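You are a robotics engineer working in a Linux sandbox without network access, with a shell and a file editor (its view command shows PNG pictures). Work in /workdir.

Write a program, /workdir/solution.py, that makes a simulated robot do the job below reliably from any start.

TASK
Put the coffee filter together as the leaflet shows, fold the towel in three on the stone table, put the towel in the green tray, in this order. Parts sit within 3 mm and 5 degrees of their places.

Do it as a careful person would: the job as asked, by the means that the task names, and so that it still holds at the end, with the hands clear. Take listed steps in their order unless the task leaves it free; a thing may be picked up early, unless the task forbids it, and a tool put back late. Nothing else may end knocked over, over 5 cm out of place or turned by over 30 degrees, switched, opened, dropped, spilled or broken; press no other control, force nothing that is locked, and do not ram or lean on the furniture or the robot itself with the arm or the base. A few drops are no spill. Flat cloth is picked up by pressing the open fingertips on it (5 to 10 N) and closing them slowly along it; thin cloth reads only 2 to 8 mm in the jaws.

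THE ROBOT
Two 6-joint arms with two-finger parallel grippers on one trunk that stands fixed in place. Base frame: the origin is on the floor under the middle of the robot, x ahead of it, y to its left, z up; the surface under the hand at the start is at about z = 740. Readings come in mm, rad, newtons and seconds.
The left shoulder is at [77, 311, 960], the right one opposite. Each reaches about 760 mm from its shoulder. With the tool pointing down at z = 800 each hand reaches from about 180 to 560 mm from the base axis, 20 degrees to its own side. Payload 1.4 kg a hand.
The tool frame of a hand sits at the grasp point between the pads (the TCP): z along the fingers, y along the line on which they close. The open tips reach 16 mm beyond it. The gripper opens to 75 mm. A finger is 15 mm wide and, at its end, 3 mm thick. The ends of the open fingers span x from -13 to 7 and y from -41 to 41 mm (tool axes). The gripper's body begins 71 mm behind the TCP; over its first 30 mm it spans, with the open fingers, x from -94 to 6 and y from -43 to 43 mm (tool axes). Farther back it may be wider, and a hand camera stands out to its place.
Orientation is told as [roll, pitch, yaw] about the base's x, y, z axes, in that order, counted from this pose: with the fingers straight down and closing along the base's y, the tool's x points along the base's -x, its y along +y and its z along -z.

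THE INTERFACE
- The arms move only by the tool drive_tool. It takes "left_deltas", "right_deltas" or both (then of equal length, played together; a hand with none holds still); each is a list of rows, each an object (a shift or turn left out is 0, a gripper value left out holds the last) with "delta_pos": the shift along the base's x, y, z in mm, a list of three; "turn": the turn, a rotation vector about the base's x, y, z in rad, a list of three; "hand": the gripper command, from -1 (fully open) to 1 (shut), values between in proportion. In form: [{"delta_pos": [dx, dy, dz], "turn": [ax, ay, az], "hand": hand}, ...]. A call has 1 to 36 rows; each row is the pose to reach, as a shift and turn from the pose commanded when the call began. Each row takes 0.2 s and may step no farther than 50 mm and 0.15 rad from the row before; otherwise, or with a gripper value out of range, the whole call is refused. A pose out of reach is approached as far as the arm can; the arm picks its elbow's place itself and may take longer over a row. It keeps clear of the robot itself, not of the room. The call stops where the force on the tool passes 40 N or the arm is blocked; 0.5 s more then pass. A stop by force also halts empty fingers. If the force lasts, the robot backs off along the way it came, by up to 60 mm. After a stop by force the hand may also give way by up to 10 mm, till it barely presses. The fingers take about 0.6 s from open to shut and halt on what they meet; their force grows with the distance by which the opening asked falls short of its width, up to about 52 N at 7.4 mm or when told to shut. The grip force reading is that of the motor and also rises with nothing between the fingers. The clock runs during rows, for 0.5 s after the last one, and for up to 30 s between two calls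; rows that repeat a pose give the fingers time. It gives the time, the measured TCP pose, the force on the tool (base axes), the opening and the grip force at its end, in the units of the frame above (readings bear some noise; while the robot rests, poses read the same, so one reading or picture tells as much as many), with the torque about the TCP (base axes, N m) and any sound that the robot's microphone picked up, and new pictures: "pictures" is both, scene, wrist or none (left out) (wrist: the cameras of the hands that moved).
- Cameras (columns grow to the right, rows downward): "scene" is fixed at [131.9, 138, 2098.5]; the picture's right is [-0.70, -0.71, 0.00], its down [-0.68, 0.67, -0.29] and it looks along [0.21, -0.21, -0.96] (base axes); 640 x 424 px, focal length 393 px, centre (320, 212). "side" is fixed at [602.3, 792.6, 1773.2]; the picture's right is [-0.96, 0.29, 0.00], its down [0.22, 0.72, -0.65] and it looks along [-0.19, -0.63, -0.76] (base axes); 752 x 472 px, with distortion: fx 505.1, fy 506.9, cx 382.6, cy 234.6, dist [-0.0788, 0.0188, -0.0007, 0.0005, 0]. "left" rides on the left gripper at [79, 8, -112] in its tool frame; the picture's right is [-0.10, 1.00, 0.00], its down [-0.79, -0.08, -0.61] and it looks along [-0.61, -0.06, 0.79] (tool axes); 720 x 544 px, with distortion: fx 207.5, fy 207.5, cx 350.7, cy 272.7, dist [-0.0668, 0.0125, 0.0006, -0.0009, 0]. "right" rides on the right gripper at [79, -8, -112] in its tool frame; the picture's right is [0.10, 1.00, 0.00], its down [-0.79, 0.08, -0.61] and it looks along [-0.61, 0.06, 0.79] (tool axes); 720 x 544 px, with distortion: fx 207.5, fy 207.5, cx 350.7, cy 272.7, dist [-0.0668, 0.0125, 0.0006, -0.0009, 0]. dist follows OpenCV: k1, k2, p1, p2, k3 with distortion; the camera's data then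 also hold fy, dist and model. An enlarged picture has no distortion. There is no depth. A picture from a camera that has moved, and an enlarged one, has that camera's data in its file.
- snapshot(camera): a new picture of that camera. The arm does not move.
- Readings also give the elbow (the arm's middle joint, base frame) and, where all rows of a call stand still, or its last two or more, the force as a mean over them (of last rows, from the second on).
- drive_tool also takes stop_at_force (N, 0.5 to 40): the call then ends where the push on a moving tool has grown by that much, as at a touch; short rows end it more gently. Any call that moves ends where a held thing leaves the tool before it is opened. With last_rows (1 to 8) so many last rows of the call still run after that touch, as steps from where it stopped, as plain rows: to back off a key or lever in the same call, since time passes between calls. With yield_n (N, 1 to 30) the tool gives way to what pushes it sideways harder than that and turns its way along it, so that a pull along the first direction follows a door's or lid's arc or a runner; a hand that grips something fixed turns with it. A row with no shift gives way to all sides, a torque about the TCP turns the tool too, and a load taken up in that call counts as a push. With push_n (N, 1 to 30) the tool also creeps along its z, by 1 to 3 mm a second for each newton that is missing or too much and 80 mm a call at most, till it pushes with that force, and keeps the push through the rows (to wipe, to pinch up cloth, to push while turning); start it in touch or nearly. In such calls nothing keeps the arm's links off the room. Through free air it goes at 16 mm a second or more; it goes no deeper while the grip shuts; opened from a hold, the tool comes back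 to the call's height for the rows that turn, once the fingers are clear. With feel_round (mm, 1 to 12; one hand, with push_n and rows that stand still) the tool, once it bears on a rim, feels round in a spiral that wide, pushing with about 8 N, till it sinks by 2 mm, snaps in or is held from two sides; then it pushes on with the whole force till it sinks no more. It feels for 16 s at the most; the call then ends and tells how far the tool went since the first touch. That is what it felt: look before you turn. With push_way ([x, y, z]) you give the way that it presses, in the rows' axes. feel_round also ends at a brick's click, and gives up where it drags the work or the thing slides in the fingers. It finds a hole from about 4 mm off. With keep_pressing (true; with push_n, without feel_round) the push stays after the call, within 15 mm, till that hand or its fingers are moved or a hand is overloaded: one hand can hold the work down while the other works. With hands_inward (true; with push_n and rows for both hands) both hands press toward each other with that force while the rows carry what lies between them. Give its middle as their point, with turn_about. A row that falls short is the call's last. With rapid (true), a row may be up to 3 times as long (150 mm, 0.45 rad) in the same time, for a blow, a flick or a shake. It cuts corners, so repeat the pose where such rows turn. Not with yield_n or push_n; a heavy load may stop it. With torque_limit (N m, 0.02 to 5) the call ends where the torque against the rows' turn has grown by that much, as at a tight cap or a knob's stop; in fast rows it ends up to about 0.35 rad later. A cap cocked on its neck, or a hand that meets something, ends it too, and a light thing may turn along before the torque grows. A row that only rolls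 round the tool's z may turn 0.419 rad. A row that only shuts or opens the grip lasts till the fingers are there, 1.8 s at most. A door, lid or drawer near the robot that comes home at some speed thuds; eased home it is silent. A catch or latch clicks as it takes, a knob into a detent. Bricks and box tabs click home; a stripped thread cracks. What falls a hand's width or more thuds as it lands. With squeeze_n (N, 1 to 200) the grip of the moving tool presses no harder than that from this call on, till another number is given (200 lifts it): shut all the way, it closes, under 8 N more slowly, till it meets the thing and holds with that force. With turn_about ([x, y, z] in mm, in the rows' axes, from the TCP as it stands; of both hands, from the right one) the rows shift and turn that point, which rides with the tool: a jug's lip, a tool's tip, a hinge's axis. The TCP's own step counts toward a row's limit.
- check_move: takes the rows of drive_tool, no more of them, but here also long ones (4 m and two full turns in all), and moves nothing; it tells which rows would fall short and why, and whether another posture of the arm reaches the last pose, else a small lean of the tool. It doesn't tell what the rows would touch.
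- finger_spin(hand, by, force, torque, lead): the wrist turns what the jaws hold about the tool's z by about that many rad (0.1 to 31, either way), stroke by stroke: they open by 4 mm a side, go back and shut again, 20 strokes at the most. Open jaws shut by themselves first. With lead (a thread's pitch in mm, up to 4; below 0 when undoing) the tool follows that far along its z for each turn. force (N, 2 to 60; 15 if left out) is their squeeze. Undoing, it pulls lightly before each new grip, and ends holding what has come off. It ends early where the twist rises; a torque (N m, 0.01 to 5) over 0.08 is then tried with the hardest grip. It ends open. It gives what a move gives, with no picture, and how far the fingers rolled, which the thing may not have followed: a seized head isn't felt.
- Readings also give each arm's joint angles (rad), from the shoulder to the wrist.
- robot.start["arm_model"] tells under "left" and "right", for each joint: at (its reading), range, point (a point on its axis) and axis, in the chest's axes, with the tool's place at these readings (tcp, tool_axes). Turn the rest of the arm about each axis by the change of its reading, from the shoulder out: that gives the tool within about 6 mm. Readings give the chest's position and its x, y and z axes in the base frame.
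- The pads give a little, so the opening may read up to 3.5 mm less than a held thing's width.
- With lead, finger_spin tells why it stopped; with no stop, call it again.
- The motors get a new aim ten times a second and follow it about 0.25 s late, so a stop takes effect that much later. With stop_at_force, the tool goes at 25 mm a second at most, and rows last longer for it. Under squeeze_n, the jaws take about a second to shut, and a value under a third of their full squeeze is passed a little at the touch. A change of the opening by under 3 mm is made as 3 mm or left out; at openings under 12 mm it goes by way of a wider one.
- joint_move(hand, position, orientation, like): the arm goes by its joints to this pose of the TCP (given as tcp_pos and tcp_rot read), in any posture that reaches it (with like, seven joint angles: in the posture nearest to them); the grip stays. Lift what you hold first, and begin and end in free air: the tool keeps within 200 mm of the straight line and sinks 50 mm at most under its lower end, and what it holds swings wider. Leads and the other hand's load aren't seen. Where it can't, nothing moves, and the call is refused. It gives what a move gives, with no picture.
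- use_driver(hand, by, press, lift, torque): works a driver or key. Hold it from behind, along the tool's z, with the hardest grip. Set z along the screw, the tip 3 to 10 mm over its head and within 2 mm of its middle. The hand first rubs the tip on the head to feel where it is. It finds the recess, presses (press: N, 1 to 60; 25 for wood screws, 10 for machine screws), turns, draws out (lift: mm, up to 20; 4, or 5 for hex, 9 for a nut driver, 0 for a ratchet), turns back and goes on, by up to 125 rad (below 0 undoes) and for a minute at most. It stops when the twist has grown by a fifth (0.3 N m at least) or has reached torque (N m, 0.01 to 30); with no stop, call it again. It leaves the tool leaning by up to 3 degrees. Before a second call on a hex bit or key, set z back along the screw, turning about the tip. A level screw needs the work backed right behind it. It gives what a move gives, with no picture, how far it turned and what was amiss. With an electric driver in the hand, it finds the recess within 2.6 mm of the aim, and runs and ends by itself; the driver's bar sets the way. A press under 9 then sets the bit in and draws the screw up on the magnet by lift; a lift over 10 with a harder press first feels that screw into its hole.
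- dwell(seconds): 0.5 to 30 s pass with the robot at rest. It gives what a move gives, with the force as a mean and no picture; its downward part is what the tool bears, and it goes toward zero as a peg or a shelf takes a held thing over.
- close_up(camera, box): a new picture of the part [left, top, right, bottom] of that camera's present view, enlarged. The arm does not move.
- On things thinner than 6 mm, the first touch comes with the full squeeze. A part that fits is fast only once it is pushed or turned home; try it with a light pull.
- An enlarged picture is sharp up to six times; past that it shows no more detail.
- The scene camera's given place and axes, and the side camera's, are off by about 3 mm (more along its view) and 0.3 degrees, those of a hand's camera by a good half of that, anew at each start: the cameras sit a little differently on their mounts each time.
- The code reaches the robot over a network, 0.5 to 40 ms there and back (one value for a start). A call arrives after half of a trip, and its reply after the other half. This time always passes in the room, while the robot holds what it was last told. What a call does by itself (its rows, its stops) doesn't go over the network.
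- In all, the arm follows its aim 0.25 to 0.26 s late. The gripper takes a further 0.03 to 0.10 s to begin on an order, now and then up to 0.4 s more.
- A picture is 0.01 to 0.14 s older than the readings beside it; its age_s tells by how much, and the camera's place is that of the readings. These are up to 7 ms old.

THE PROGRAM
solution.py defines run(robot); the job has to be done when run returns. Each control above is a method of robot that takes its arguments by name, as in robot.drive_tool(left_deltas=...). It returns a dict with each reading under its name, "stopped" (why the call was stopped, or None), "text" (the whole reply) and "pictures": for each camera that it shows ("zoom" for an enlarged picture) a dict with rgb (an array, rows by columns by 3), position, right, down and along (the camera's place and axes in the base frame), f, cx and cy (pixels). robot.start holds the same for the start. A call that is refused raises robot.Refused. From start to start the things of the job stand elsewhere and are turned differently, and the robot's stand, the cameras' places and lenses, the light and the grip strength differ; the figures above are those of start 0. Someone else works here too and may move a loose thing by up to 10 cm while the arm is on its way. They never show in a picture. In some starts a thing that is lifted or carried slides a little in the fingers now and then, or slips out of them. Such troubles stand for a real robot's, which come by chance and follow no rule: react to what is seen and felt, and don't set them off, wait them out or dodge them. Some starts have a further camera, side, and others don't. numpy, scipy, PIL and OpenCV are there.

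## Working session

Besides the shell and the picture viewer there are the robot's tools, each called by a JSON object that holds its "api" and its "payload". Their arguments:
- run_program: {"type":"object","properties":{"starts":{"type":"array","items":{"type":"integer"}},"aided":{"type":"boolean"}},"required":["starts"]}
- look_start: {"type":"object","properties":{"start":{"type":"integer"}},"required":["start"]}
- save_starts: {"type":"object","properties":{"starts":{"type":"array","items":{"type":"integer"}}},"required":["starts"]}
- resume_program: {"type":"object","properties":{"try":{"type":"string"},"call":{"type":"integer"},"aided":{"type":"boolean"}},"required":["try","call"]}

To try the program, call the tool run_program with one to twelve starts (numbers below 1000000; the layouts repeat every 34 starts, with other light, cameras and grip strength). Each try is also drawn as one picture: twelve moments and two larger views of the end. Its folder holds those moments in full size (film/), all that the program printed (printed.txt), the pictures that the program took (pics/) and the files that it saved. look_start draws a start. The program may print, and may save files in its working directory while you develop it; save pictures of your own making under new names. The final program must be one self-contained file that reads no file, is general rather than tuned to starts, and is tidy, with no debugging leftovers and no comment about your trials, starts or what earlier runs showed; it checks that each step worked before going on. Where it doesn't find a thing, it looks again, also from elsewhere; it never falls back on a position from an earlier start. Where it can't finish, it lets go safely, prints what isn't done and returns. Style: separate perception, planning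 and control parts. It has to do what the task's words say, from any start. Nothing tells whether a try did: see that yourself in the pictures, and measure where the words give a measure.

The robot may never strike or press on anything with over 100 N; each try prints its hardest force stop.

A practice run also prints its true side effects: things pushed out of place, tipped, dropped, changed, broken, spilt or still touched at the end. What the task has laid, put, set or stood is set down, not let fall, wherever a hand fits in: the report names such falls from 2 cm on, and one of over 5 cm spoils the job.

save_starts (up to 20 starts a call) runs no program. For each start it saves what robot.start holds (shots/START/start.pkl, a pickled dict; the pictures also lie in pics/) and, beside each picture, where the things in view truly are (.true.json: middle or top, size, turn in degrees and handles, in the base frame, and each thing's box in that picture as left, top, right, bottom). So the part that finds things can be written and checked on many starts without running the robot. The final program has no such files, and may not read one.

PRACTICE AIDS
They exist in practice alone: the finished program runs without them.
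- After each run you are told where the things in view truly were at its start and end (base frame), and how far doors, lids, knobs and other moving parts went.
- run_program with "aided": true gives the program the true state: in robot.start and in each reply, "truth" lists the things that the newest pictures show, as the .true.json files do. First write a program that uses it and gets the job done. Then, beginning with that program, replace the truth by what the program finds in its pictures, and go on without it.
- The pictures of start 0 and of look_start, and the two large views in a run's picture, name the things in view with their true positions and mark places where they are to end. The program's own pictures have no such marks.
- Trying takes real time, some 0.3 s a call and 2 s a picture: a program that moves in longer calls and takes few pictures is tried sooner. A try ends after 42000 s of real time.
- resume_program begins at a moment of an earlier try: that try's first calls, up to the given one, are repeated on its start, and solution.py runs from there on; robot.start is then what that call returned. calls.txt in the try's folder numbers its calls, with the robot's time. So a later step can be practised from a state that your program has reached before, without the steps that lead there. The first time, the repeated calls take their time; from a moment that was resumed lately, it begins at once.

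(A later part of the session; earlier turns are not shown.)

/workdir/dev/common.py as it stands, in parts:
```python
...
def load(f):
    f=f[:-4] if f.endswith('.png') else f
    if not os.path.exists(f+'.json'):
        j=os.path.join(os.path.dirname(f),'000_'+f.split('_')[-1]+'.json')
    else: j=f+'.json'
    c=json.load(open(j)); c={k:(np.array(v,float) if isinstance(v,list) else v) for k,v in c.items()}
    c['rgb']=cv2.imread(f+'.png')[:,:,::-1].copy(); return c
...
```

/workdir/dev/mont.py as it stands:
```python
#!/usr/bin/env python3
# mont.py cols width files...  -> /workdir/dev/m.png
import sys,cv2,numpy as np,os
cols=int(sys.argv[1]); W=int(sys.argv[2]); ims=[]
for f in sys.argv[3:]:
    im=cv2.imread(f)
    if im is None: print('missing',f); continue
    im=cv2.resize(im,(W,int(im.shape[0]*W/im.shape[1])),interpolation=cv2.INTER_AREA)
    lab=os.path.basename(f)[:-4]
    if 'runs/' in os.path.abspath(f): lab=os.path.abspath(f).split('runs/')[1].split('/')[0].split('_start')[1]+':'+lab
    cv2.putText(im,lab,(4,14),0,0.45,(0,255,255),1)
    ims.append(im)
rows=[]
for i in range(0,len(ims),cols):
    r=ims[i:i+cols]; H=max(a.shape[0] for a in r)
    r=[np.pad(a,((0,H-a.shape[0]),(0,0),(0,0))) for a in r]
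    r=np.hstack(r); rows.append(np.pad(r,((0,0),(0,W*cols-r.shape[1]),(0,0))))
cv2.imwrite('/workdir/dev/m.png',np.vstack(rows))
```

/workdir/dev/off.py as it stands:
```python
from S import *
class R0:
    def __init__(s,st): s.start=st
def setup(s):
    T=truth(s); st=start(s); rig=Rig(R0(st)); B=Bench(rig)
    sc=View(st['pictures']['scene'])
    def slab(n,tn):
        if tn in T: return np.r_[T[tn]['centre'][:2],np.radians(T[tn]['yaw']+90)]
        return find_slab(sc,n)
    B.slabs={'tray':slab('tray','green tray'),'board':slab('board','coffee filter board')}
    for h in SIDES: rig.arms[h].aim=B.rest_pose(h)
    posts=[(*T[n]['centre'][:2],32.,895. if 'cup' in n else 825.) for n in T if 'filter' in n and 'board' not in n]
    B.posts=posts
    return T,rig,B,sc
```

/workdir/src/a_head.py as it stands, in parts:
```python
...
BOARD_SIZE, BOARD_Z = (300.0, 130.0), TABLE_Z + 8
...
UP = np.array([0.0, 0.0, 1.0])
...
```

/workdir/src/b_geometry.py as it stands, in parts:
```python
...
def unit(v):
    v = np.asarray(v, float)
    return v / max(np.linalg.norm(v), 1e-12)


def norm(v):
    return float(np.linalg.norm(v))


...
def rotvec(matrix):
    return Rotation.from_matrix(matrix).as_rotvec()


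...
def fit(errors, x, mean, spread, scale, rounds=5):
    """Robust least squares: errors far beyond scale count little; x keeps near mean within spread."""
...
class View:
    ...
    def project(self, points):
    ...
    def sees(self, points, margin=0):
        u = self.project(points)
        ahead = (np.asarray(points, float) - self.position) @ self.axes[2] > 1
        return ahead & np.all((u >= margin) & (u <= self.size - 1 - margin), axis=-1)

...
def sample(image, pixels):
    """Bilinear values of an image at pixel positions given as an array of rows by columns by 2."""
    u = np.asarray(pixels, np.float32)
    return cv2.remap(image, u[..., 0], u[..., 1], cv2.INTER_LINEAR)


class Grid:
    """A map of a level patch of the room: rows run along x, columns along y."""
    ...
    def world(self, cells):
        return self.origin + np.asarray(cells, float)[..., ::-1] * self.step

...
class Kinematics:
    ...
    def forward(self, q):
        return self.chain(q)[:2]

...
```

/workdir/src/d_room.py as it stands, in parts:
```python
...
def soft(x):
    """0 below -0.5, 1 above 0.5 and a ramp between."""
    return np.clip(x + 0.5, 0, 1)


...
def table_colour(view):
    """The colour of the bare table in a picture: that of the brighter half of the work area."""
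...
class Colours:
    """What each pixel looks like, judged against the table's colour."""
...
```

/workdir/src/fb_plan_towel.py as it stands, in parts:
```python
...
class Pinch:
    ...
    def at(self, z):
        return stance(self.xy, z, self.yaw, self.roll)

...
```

View /workdir/dev/m.png

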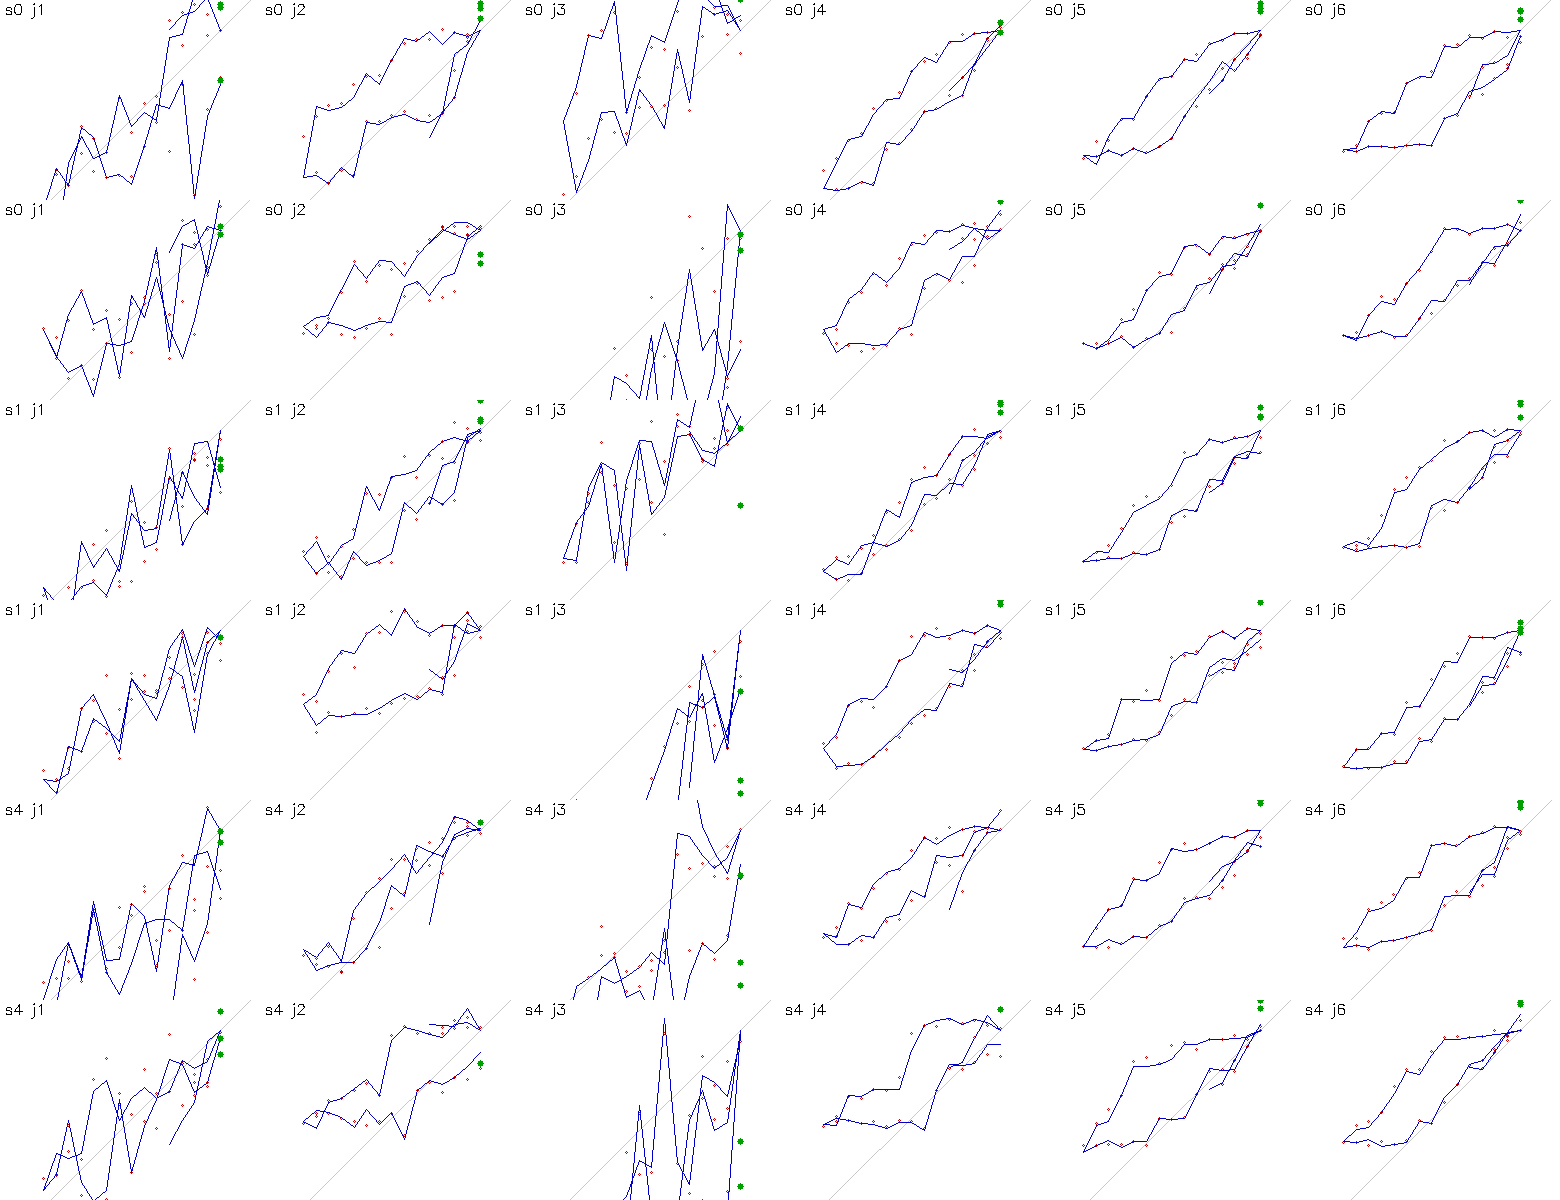

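```bash
cd /workdir/dev; python3 - <<'E'
from off import *
for s in (0,4):
    T,rig,B,sc=setup(s); K=rig.arms['left'].kinematics
    o=pickle.load(open(f'../runs/018_start{s}/hyst.pkl','rb')); n=len(o)//2
    np.set_printoptions(precision=1)
    for a in (o[:20] if s==0 else o[n:n+20]+o[-4:]):
        p,r=K.forward(a[2]); p2,r2=K.forward(a[3]); p3,_=K.forward(a[1])
        print(((a[0]-o[0 if s==0 else n][0])*1000).round(),((a[3]-o[0 if s==0 else n][3])*1000).round(),p-p2,rotvec(r@r2.T)*1000,p-p3)
E
cd ..; python3 dev/mont.py 3 600 runs/018_start{0,1,4}/pics/00[45]_zoom.png runs/018_start{0,4}/pics/006_zoom.png
```

```text
[0. 0. 0. 0. 0. 0.] [0. 0. 0. 0. 0. 0.] [ 0.1  0.1 -0.3] [ 1.   0.  -0.7] [-1.9  1.3 -0.2]
[0. 2. 1. 4. 3. 4.] [ 2.  3. -1.  3.  5. 11.] [-0.2  0.3 -0.3] [-0.5  1.3  0.3] [ 0.  0. -0.]
[1. 3. 2. 8. 7. 8.] [ 2.  6. -1.  7. 11. 11.] [0.1 0.2 0.3] [-1.3 -0.9  0.4] [0.  0.1 0. ]
[ 1.  5.  3. 12. 10. 12.] [ 2. 12. -3. 14. 14. 14.] [-0.   0.1  0. ] [-0.7 -1.1 -0.6] [ 0.   0.2 -0.1]
[ 2.  6.  4. 16. 13. 16.] [ 0. 13. -3. 19. 18. 20.] [ 0.3 -0.2 -0.1] [-0.6 -1.   0.5] [-0.2  0.1  0.1]
[ 1.  5.  3. 12. 10. 12.] [ 2. 12. -1. 17. 16. 20.] [ 0.2  0.2 -0. ] [ 0.5 -0.2  0.5] [-0.1 -0.5  0. ]
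[1. 3. 2. 8. 7. 8.] [ 2. 13. -1. 17. 16. 20.] [0.4 0.1 0.2] [ 0.4 -1.2  0.5] [0. 0. 0.]
[0. 2. 1. 4. 3. 4.] [ 0. 13. -3. 15. 14. 20.] [-0.2  0.2  0.1] [ 0.9 -0.5 -1.6] [ 0.  -0.1  0. ]
[0. 0. 0. 0. 0. 0.] [ 0. 13. -8. 14. 14. 20.] [-0.  0.  0.] [-0.3  0.3 -1.6] [-0.3  0.2 -0.4]
[-0. -2. -1. -4. -3. -4.] [-4. 12. -5.  8.  9. 16.] [-0.1 -0.3 -0.1] [ 0.2  0.3 -1.6] [ 0.2 -0.  -0.3]
[-1. -3. -2. -8. -7. -8.] [ -2.  12. -10.   8.   9.  16.] [-0.2  0.4 -0. ] [0.9 1.3 0.4] [0.2 0.1 0.2]
[ -1.  -5.  -3. -12. -10. -12.] [ -4.  10. -10.   5.   5.   6.] [-0.4 -0.2 -0.2] [ 0.4  1.  -0.7] [-0. -0.  0.]
[ -2.  -6.  -4. -16. -13. -16.] [-2.  6. -8. -2.  5.  6.] [ 0.1 -0.1 -0.4] [-0.3 -0.1  0.3] [ 0.2 -0.   0. ]
[ -2.  -8.  -4. -20. -17. -19.] [ -4.   8. -10.  -4.   0.   4.] [ 0.3 -0.   0.3] [-0.1 -0.9  0.2] [ 0.1 -0.   0.1]
[ -3.  -9.  -5. -23. -20. -23.] [ -4.   6. -12.  -7.  -5.  -5.] [-0.5  0.  -0.5] [-0.6  0.9  0.1] [ 0.1 -0.1  0.1]
[ -3. -11.  -6. -27. -23. -27.] [ -4.   5. -10. -14.  -5.  -5.] [ 0.  -0.3  0. ] [-0.8 -1.1  0.1] [ 0.1 -0.2  0. ]
[ -4. -12.  -7. -31. -26. -31.] [ -5.   5. -14. -14. -10.  -8.] [ 0.1 -0.3 -0. ] [-0.4 -1.9  0.1] [ 0.4 -0.5  0.5]
[ -4. -14.  -8. -35. -30. -35.] [ -7.   3. -14. -25. -17. -17.] [-0.2  0.1 -0.2] [-0.6  1.9  2. ] [ 0.7 -0.  -0.2]
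[ -5. -15.  -9. -39. -33. -39.] [ -7.  -4.  -8. -32. -17. -17.] [ 0.3 -0.1  0.4] [ 1.4 -1.1  0. ] [ 0.  -0.1  0.2]
[ -4. -14.  -8. -35. -30. -35.] [ -4.  -4.  -8. -30. -16. -15.] [ 0.2  0.3 -0.2] [ 0.3 -0.9 -1. ] [-0.1  0.   0. ]
[0. 0. 0. 0. 0. 0.] [0. 0. 0. 0. 0. 0.] [ 0.2  0.1 -0. ] [ 1.7  1.1 -0.9] [-1.9  0.6 -0.8]
[0. 1. 1. 4. 3. 4.] [1. 0. 2. 4. 4. 0.] [ 0.3 -0.2 -0.5] [ 0.   0.6 -2.3] [-0.4  0.4 -0.2]
[1. 3. 2. 8. 7. 8.] [ 1.  2.  0. 12.  9.  5.] [ 0.1 -0.3  0.1] [ 0.3 -0.6 -2.3] [-0.1  0.5  0. ]
[ 1.  4.  3. 12. 10. 12.] [ 3.  4.  0. 18. 16. 10.] [-0.1 -0.5  0.1] [-0.4  0.4 -1.6] [-0.3  0.1 -0.1]
[ 2.  6.  4. 16. 13. 16.] [ 3.  2. 10. 18. 16. 10.] [ 0.1 -0.5 -0.4] [ 0.3 -1.5 -0.7] [-0.1 -0.1 -0.1]
[ 1.  4.  3. 12. 10. 12.] [ 3.  4.  5. 18. 16. 10.] [ 0.  -0.3  0.4] [-1.1 -1.6 -1.6] [ 0.1 -0.4 -0. ]
[1. 3. 2. 8. 7. 8.] [ 3.  2.  5. 18. 16. 10.] [-0.1 -0.2 -0.3] [-0.9  0.4 -1.6] [ 0.1 -0.3 -0. ]
[0. 1. 1. 4. 3. 4.] [ 3.  2.  7. 16. 16.  8.] [-0.4 -0.4  0.1] [-1.7  0.3 -0.8] [-0.1  0.   0. ]
[0. 0. 0. 0. 0. 0.] [ 3.  0.  7. 16. 14.  8.] [-0.3  0.5 -0.4] [0.3 2.1 1.1] [-0.   0.   0.1]
[-0. -1. -1. -4. -3. -4.] [ 1.  0.  2. 16. 12.  8.] [ 0.3 -0.3  0.1] [ 1.  -0.2 -0.9] [-0.5 -0.2 -0.3]
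[-1. -3. -2. -8. -7. -8.] [ 3.  2. -7. 16. 12.  8.] [ 0.   0.6 -0. ] [ 1.1 -0.3  0.6] [ 0.   0.3 -0. ]
[ -1.  -4.  -3. -12. -10. -12.] [1. 0. 0. 7. 9. 3.] [-0.1 -0.4  0.1] [ 0.3  0.3 -1.5] [ 0.  -0.8 -0.8]
[ -2.  -6.  -4. -16. -13. -16.] [ 1. -6.  9. -5.  7. -4.] [0.2 0.  0.6] [ 0.2 -1.1  0.7] [0.7 0.2 0.1]
[ -2.  -7.  -4. -20. -17. -20.] [ 3. -5. -2. -5.  7. -4.] [-0.1  0.2 -0.2] [-0.3  0.8  1.8] [ 0.2 -0.   0.1]
[ -3.  -9.  -5. -23. -20. -23.] [ 3. -6. -4. -5.  7. -9.] [-0.   0.5 -0.2] [0.4 0.7 0.6] [ 0.1  0.1 -0. ]
[ -3. -10.  -6. -27. -23. -27.] [  0.  -6.  -4.  -7.   0. -16.] [-0.1 -0.   0.2] [-0.8 -0.1  0.7] [-0.  -0.1  0.1]
[ -4. -12.  -7. -31. -26. -31.] [  0.  -6.  -9.  -7.  -7. -20.] [-0.   0.1  0.6] [-0.4 -0.8  0.2] [ 0.  -0.3  0.2]
[ -4. -13.  -8. -35. -30. -35.] [  0. -10.  -5. -15.  -7. -20.] [ 0.4 -0.2  0.6] [-1.2 -1.9 -0.8] [ 0.1 -0.4  0.2]
[ -5. -15.  -9. -39. -33. -39.] [ -2. -10.  -7. -15. -16. -25.] [ 0.3 -0.2  0.1] [ 0.1 -0.7  0.5] [ 0.1 -0.1  0.1]
[ -4. -13.  -8. -35. -30. -35.] [ -2. -10.  -9. -15. -14. -25.] [ 0.  -0.5 -0.3] [ 0.4  1.4 -0.5] [ 0.1 -0.   0.2]
[ 2.  6.  4. 16. 13. 16.] [ 5. -1. 12.  9. 18. 15.] [-0.2  0.5 -0. ] [0.2 0.7 1. ] [-0.   0.1  0. ]
[ 2.  6.  4. 16. 13. 16.] [ 5.  6.  7. 28. 26. 21.] [0.1 0.1 0.3] [0.6 0.1 1.1] [ 0.1 -0.   0.2]
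[ 2.  6.  4. 16. 13. 16.] [ 3. -3. 19. 19. 23. 19.] [-0.  -0.3  0.1] [-0.3  0.6 -1.6] [-0.1  0.  -0.1]
[ 2.  6.  4. 16. 13. 16.] [ 5.  4.  5. 25. 25. 19.] [ 0.2  0.4 -0.3] [-0.2  1.8  0.5] [ 0.3 -0.1  0.4]
```

View /workdir/dev/m.png

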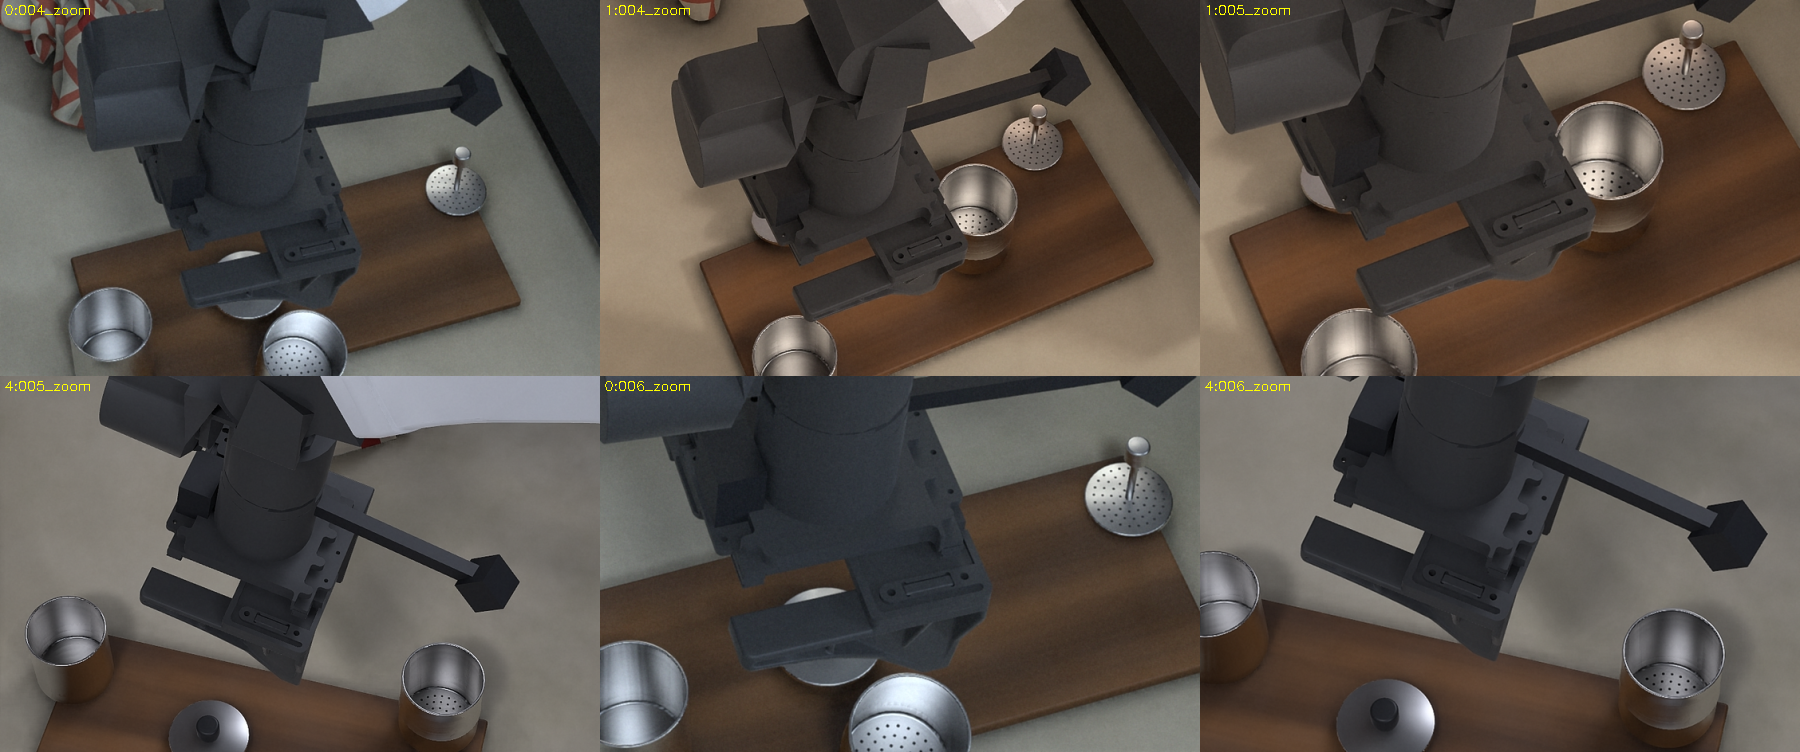

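```bash
cd /workdir/dev; python3 - <<'E'
from off import *
np.set_printoptions(precision=1)
for s in (0,1,4):
    T,rig,B,sc=setup(s); K=rig.arms['left'].kinematics
    o=pickle.load(open(f'../runs/018_start{s}/hyst.pkl','rb')); n=len(o)//2
    for part in (o[:n],o[n:]):
        E=np.array([K.forward(a[2])[0]-K.forward(a[0])[0] for a in part]); Q=np.array([a[3]-a[0] for a in part])*1000
        print(s,'step jitter mm',np.diff(E[1:-3],axis=0).std(0),'joint',np.diff(Q[1:-3],axis=0).std(0),'dither',E[-3:].round(1).tolist())
        if s==1: print(E[1:-3].T)
print(np.unique(np.array([a[3] for a in o[:n]])[:,2]),np.diff(np.unique(np.array([a[3] for a in o[:n]])[:,4]))*1000)
E
sed -n 10,14p ../runs/018_start0/log.txt; head -30 ../runs/018_start0/calls.txt | cut -c1-250 | tail -5
```

```text
0 step jitter mm [0.6 0.4 0.5] joint [1.8 2.4 3.4 3.6 2.4 3.7] dither [[3.6, -0.6, -0.5], [4.5, 0.1, 0.6], [3.7, -0.9, 0.4]]
0 step jitter mm [1.1 0.6 1.2] joint [1.7 1.8 5.3 4.6 2.9 3.2] dither [[0.9, 2.1, 0.0], [-0.8, 2.9, -0.8], [-1.3, 1.5, -1.1]]
1 step jitter mm [0.6 0.4 0.5] joint [1.5 2.1 3.4 4.2 2.7 3.4] dither [[0.9, -1.2, -0.2], [3.0, -1.0, 1.1], [1.6, -1.3, 0.7]]
[[ 2.5  3.4  3.   3.5  2.5  2.4  1.   0.6  1.1  1.3  0.7  0.8  1.4  0.8 -0.4  0.4  0.1 -0.2  1.   1.5  1.9  2.6  2.6  2.5  2.6  2.3  2.3  2.7  2.7  2.9  2.9  3.2]
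 [-2.5 -1.8 -2.  -2.1 -1.2 -0.7 -0.4 -1.1 -0.5 -0.4 -1.3 -0.9 -1.  -0.7 -1.1 -0.4 -0.6 -0.9 -0.6 -1.1 -1.6 -1.7 -1.9 -2.3 -2.5 -1.8 -2.1 -1.9 -2.2 -2.2 -2.3 -2.4]
 [ 0.5  0.9  0.4  0.7  0.1  0.5  0.1 -0.6 -0.6 -0.1 -0.3 -1.  -0.4 -0.9 -1.3 -0.9 -1.2 -1.3 -0.8 -0.8 -0.3  1.   0.7  0.5  0.9  0.5  0.4  0.5  0.3  0.8  0.6  0.4]]
1 step jitter mm [0.9 0.5 1. ] joint [1.4 1.9 3.6 3.7 3.3 3.4] dither [[0.7, -0.0, 1.1], [-1.2, 0.8, -0.4], [0.8, -0.2, 1.6]]
[[ 0.1  1.2  1.7 -0.   0.7 -0.8 -2.1 -2.9 -1.9 -1.8 -2.2 -2.1 -2.  -1.5 -2.2 -3.2 -2.1 -2.1 -1.6  1.5  1.4  1.5  1.   1.7  1.2  1.   1.5  0.9  1.9  1.1  1.9  1.4]
 [-0.3  0.3 -0.3 -0.6 -0.2  0.6  0.3  1.1  1.3  1.2  0.9  1.   0.6  0.6  1.1  1.   1.1  1.1  1.1 -0.1 -0.1 -0.7 -0.6 -0.7 -0.7 -0.6 -0.8 -0.4 -1.  -0.5 -1.4 -0.7]
 [ 2.   2.9  2.7  1.5  2.   0.5 -0.5 -1.3 -0.3 -0.6 -1.  -1.6 -2.5 -1.6 -2.4 -2.9 -2.2 -2.4 -2.1  1.4  1.1  1.5  1.5  2.5  2.2  2.   2.7  3.   3.9  2.1  3.1  2.9]]
4 step jitter mm [0.7 0.4 0.4] joint [1.6 2.  2.9 3.7 2.7 4. ] dither [[3.3, -2.7, 2.6], [3.5, -1.8, 2.1], [2.3, -2.1, 2.2]]
4 step jitter mm [0.9 0.5 1. ] joint [1.5 2.2 5.1 4.1 3.1 3. ] dither [[-2.9, 0.0, 0.1], [-3.7, 0.2, 0.8], [-1.5, 0.0, 1.2]]
[1.6 1.6 1.6 1.6 1.6 1.6 1.7 1.7 1.7 1.7 1.7] [2. 1. 2. 2. 3. 4. 3. 2. 2. 2. 1. 2. 2. 2. 8. 2.]
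#20 t=18/17 l[1] [379.6, 283.6, 912.7] F[-1.6, 0.6, -1.4] op 74.9 
#22 t=20/18 l[1] [381.8, 283.0, 914.0] F[1.6, -0.3, 0.6] op 74.9 
#24 t=22/19 l[1] [381.8, 283.5, 913.2] F[3.3, -0.8, 0.4] op 74.9 
#26 t=24/20 l[1] [383.1, 283.3, 913.8] F[-1.4, 0.2, -1.2] op 74.9 
#28 t=26/22 l[1] [383.9, 283.2, 914.3] F[3.3, -0.3, 0.1] op 74.9 
26 23.7 s drive_tool
27 24.8 s dwell
28 25.5 s drive_tool
29 26.5 s dwell
30 27.3 s drive_tool
```

```bash
cd /workdir
cat > src/dd_parts.py <<'E'


# ======================================================================== perception: the filter's parts

class Kind:
    """A part's measures, from its foot: its round top face, its grip and its seat above the cup's foot."""

    def __init__(self, name, radius, level, height, grip_width, grip_level, seat):
        self.name, self.radius, self.level, self.height = name, radius, level, height
        self.grip_width, self.grip_level, self.seat = grip_width, grip_level, seat


CUP = Kind("cup", 27.8, 58.0, 58.0, 56.0, 38.0, 0.0)
CHAMBER = Kind("chamber", 27.8, 68.0, 68.0, 56.0, 48.0, 46.0)
PLUNGER = Kind("plunger", 22.8, 2.0, 50.0, 13.0, 44.0, 48.0)
LID = Kind("lid", 27.8, 7.0, 26.0, 16.0, 21.0, 109.0)


class Part:
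    """A part in its place: the middle of its round top face, and its axis."""

    def __init__(self, kind, centre, axis=UP, seen=0.0):
        self.kind, self.centre, self.axis, self.seen = kind, np.array(centre, float), unit(axis), seen

    @property
    def tilt(self):
        return float(np.arccos(np.clip(self.axis[2], -1, 1)))

    @property
    def lowest(self):
        return self.point(0)[2] - 24 * np.sin(self.tilt)

    def point(self, level):
        return self.centre + (level - self.kind.level) * self.axis

    def moved(self, turn, shift):
        return Part(self.kind, turn @ self.centre + shift, turn @ self.axis, self.seen)

    def post(self):
        """An upright cylinder round the part: x, y, radius and top."""
        slant = np.sin(self.tilt)
        return (*self.point(self.kind.height / 2)[:2], self.kind.radius + slant * self.kind.height / 2,
                self.point(self.kind.height)[2] + slant * self.kind.radius)


def steel(view, table):
    """How much each pixel looks like the top of a steel part, which mirrors the bluish ceiling."""
    colours = Colours(view, table, 1.0)
    return np.clip((colours.blue - colours.red) / 0.15, -0.3, 1.5) * (1 - colours.tray)


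def steel_discs(view, table, middle):
    """The rays from a camera to the round steel faces that it sees near a place, the clearest first."""
    grid = Grid(middle, 280, 2.0)
    shine = np.clip(1.5 * sample(steel(view, table), grid.pixels(view, BOARD_Z + 35)), 0, 1)
    radii = np.hypot(*np.mgrid[-19:20, -19:20]) * grid.step
    inside, ring = (cv2.filter2D(shine, -1, (mask / mask.sum()).astype(np.float32))
                    for mask in (radii < 23, (radii > 31) & (radii < 38)))
    score, rays = cv2.GaussianBlur(inside - 1.2 * ring, (0, 0), 2), []
    while score.max() > 0.2 and len(rays) < 7:
        cell = cv2.minMaxLoc(score)[3]
        rays.append(unit(at(grid.world(cell), BOARD_Z + 35) - view.position))
        cv2.circle(score, cell, 19, 0, -1)
    return rays


def track(view, shine, guess, reach, depth, slant, arc=np.pi):
    """A part fitted to the edge of its top face, on the arc that faces the camera.

    The guess may be off by reach sideways, depth along its axis and slant in tilt.
    """
    first = np.r_[guess.centre, guess.axis[:2] / guess.axis[2]]
    x, radius = first, guess.kind.radius
    angles = np.linspace(-arc, arc, 90, endpoint=False)[:, None]

    def misfit(x):
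        axis = unit([x[3], x[4], 1])
        hits = view.position + rays * ((x[:3] - view.position) @ axis / (rays @ axis))[:, None]
        return np.linalg.norm(hits - x[:3], axis=1) - radius

    for search in np.geomspace(reach, 1.2, 4):
        axis = unit([x[3], x[4], 1])
        aside = unit(np.cross(axis, view.position - x[:3]))
        spokes = np.cos(angles) * np.cross(aside, axis) + np.sin(angles) * aside
        radii = radius + np.arange(-search - 1, search + 1, 0.1)
        pixels = view.project(x[:3] + spokes[:, None] * radii[:, None])
        sums = np.cumsum(sample(shine, pixels), axis=1) / 10
        inner, outer = sums[:, 10:-10] - sums[:, :-20], sums[:, 20:] - sums[:, 10:-10]
        drop = (inner - outer) * soft((inner - 0.25) / 0.3)
        good = (drop.max(axis=1) > 0.22) & view.sees(x[:3] + radius * spokes, 8)
        if good.sum() < 12:
            return Part(guess.kind, guess.centre, guess.axis)
        rays = view.rays(pixels[good, drop.argmax(axis=1)[good] + 10])
        x = fit(misfit, x, first, [reach, reach, depth, slant, slant], search / 5, 4)
    return Part(guess.kind, x[:3], [x[3], x[4], 1], float(np.sum(abs(misfit(x)) < 0.35)) / len(angles))
E
cd dev; cat > t8.py <<'E'
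from off import *
N={'plain filter cup':CUP,'pierced filter chamber':CHAMBER,'filter plunger':PLUNGER,'filter lid':LID}
for s in range(34):
    T,rig,B,sc=setup(s)
    if B.slabs['board'] is None: continue
    tab=table_colour(sc); rays=steel_discs(sc,tab,B.slabs['board'][:2]); sh=steel(sc,tab); out=[]
    for n,k in N.items():
        if n not in T: continue
        c=np.array(T[n]['centre'])+[0,0,k.level-k.height/2]; d=[norm(np.cross(c-sc.position,r)) for r in rays]+[999]
        out.append('%s %d:%3d sh%.1f'%(k.name,np.argmin(d),min(d),sample(cv2.blur(sh,(7,7)),sc.project(c)[None,None])[0,0]))
    print(s,len(rays),out)
E
python3 t8.py
```

```text
0 7 ['cup 2:  7 sh0.7', 'chamber 3:  1 sh1.0', 'plunger 1:  7 sh0.9', 'lid 0:  4 sh1.2']
1 7 ['cup 3:  8 sh0.8', 'chamber 1:  9 sh0.8', 'plunger 0:  8 sh1.1', 'lid 2:  6 sh1.0']
2 5 ['cup 0:130 sh1.0', 'chamber 2: 13 sh0.7', 'plunger 1:  8 sh1.2', 'lid 0: 10 sh1.3']
3 7 ['cup 1:  6 sh1.0', 'chamber 5:  5 sh1.1', 'plunger 2:  2 sh1.0', 'lid 0:  5 sh1.1']
4 7 ['cup 1:  6 sh0.7', 'chamber 2:  5 sh1.2', 'plunger 2: 61 sh1.0', 'lid 0:  4 sh1.1']
5 6 ['cup 3:  4 sh0.6', 'chamber 0: 15 sh0.9', 'plunger 2:  4 sh0.9', 'lid 1:  6 sh0.9']
6 6 ['cup 1: 12 sh0.6', 'chamber 2: 11 sh0.6', 'plunger 3: 18 sh0.6', 'lid 0: 10 sh1.3']
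7 7 ['cup 0:  6 sh1.0', 'chamber 1: 12 sh0.9', 'plunger 3:  1 sh1.0', 'lid 2:  2 sh1.2']
8 7 ['cup 2:  8 sh0.9', 'chamber 3: 84 sh1.0', 'plunger 1:  6 sh1.0', 'lid 0:  6 sh0.9']
9 7 ['cup 2:  1 sh1.1', 'chamber 0:  2 sh1.0', 'plunger 4:  7 sh0.6', 'lid 1:  3 sh1.3']
10 7 ['cup 3:  5 sh0.3', 'chamber 1:  5 sh0.6', 'plunger 2:  4 sh0.7', 'lid 0:  4 sh0.9']
11 4 ['cup 2:  2 sh0.7', 'chamber 3:  4 sh0.7', 'plunger 0:  5 sh0.9', 'lid 1:  2 sh1.1']
12 5 ['cup 1:  8 sh0.9', 'chamber 0:  6 sh0.9', 'plunger 3: 10 sh0.9', 'lid 2:  7 sh1.2']
13 7 ['cup 2:  6 sh0.6', 'chamber 3:  1 sh0.7', 'plunger 1:110 sh0.7', 'lid 1:  3 sh1.0']
14 7 ['cup 2:  6 sh0.6', 'chamber 0:125 sh0.4', 'plunger 1: 11 sh0.9', 'lid 0: 10 sh0.8']
15 7 ['cup 3:  4 sh0.6', 'chamber 1:  5 sh0.7', 'plunger 2:  4 sh1.2', 'lid 0:  3 sh1.2']
16 6 ['cup 2:  5 sh0.9', 'chamber 3:  8 sh0.9', 'plunger 1:  4 sh1.0', 'lid 0:  6 sh1.1']
17 7 ['cup 3:  5 sh0.6', 'chamber 2:  8 sh0.6', 'plunger 1:  3 sh0.9', 'lid 0:  7 sh1.1']
18 7 ['cup 3:  8 sh0.7', 'chamber 1:  7 sh0.7', 'plunger 2: 13 sh0.9', 'lid 0: 13 sh0.9']
19 7 ['cup 0:  7 sh1.1', 'chamber 6: 12 sh0.8', 'plunger 1:  7 sh1.3', 'lid 2: 57 sh1.1']
20 7 ['cup 1:  4 sh1.0', 'chamber 3:  7 sh1.2', 'plunger 2:  4 sh1.1', 'lid 0:  1 sh1.1']
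21 7 ['cup 0:  9 sh0.8', 'chamber 2: 10 sh0.8', 'plunger 1: 16 sh0.8', 'lid 3:  5 sh1.1']
22 7 ['cup 2:  6 sh0.7', 'chamber 0:  4 sh0.7', 'plunger 3:  7 sh0.9', 'lid 1:  5 sh1.0']
23 7 ['cup 3: 10 sh0.9', 'chamber 2:  6 sh1.0', 'plunger 1:  3 sh1.1', 'lid 0:  3 sh1.2']
24 7 ['cup 2:  4 sh1.0', 'chamber 1:  4 sh1.1', 'plunger 3:  8 sh0.7', 'lid 0:  3 sh1.2']
25 7 ['cup 2:  4 sh1.0', 'chamber 3: 11 sh1.2', 'plunger 1:  2 sh1.1', 'lid 0:  1 sh1.1']
26 7 ['cup 1:  3 sh0.9', 'chamber 2:  7 sh1.0', 'plunger 3: 10 sh1.2', 'lid 0:  7 sh1.2']
27 4 ['cup 2: 11 sh1.0', 'chamber 3: 18 sh0.9', 'plunger 1: 11 sh1.2', 'lid 0: 12 sh1.3']
28 6 ['cup 1:  9 sh0.7', 'chamber 0:  1 sh0.7', 'plunger 3:  1 sh1.1', 'lid 2:  1 sh1.2']
29 6 ['cup 2:  6 sh0.9', 'chamber 1:109 sh0.4', 'plunger 1:  5 sh0.9', 'lid 0:  4 sh1.1']
30 7 ['cup 3:  5 sh0.8', 'chamber 6:  8 sh0.7', 'plunger 1:  5 sh1.0', 'lid 0:  4 sh1.0']
31 7 ['cup 1: 14 sh0.8', 'chamber 0:  5 sh0.9', 'plunger 6: 16 sh1.2', 'lid 2:  5 sh1.3']
32 7 ['cup 3:  6 sh0.9', 'chamber 1:  3 sh0.8', 'plunger 2:  4 sh1.0', 'lid 0:  4 sh1.1']
33 7 ['cup 3:  3 sh0.6', 'chamber 2:  1 sh0.8', 'plunger 1:  1 sh0.9', 'lid 0:  4 sh1.1']
```

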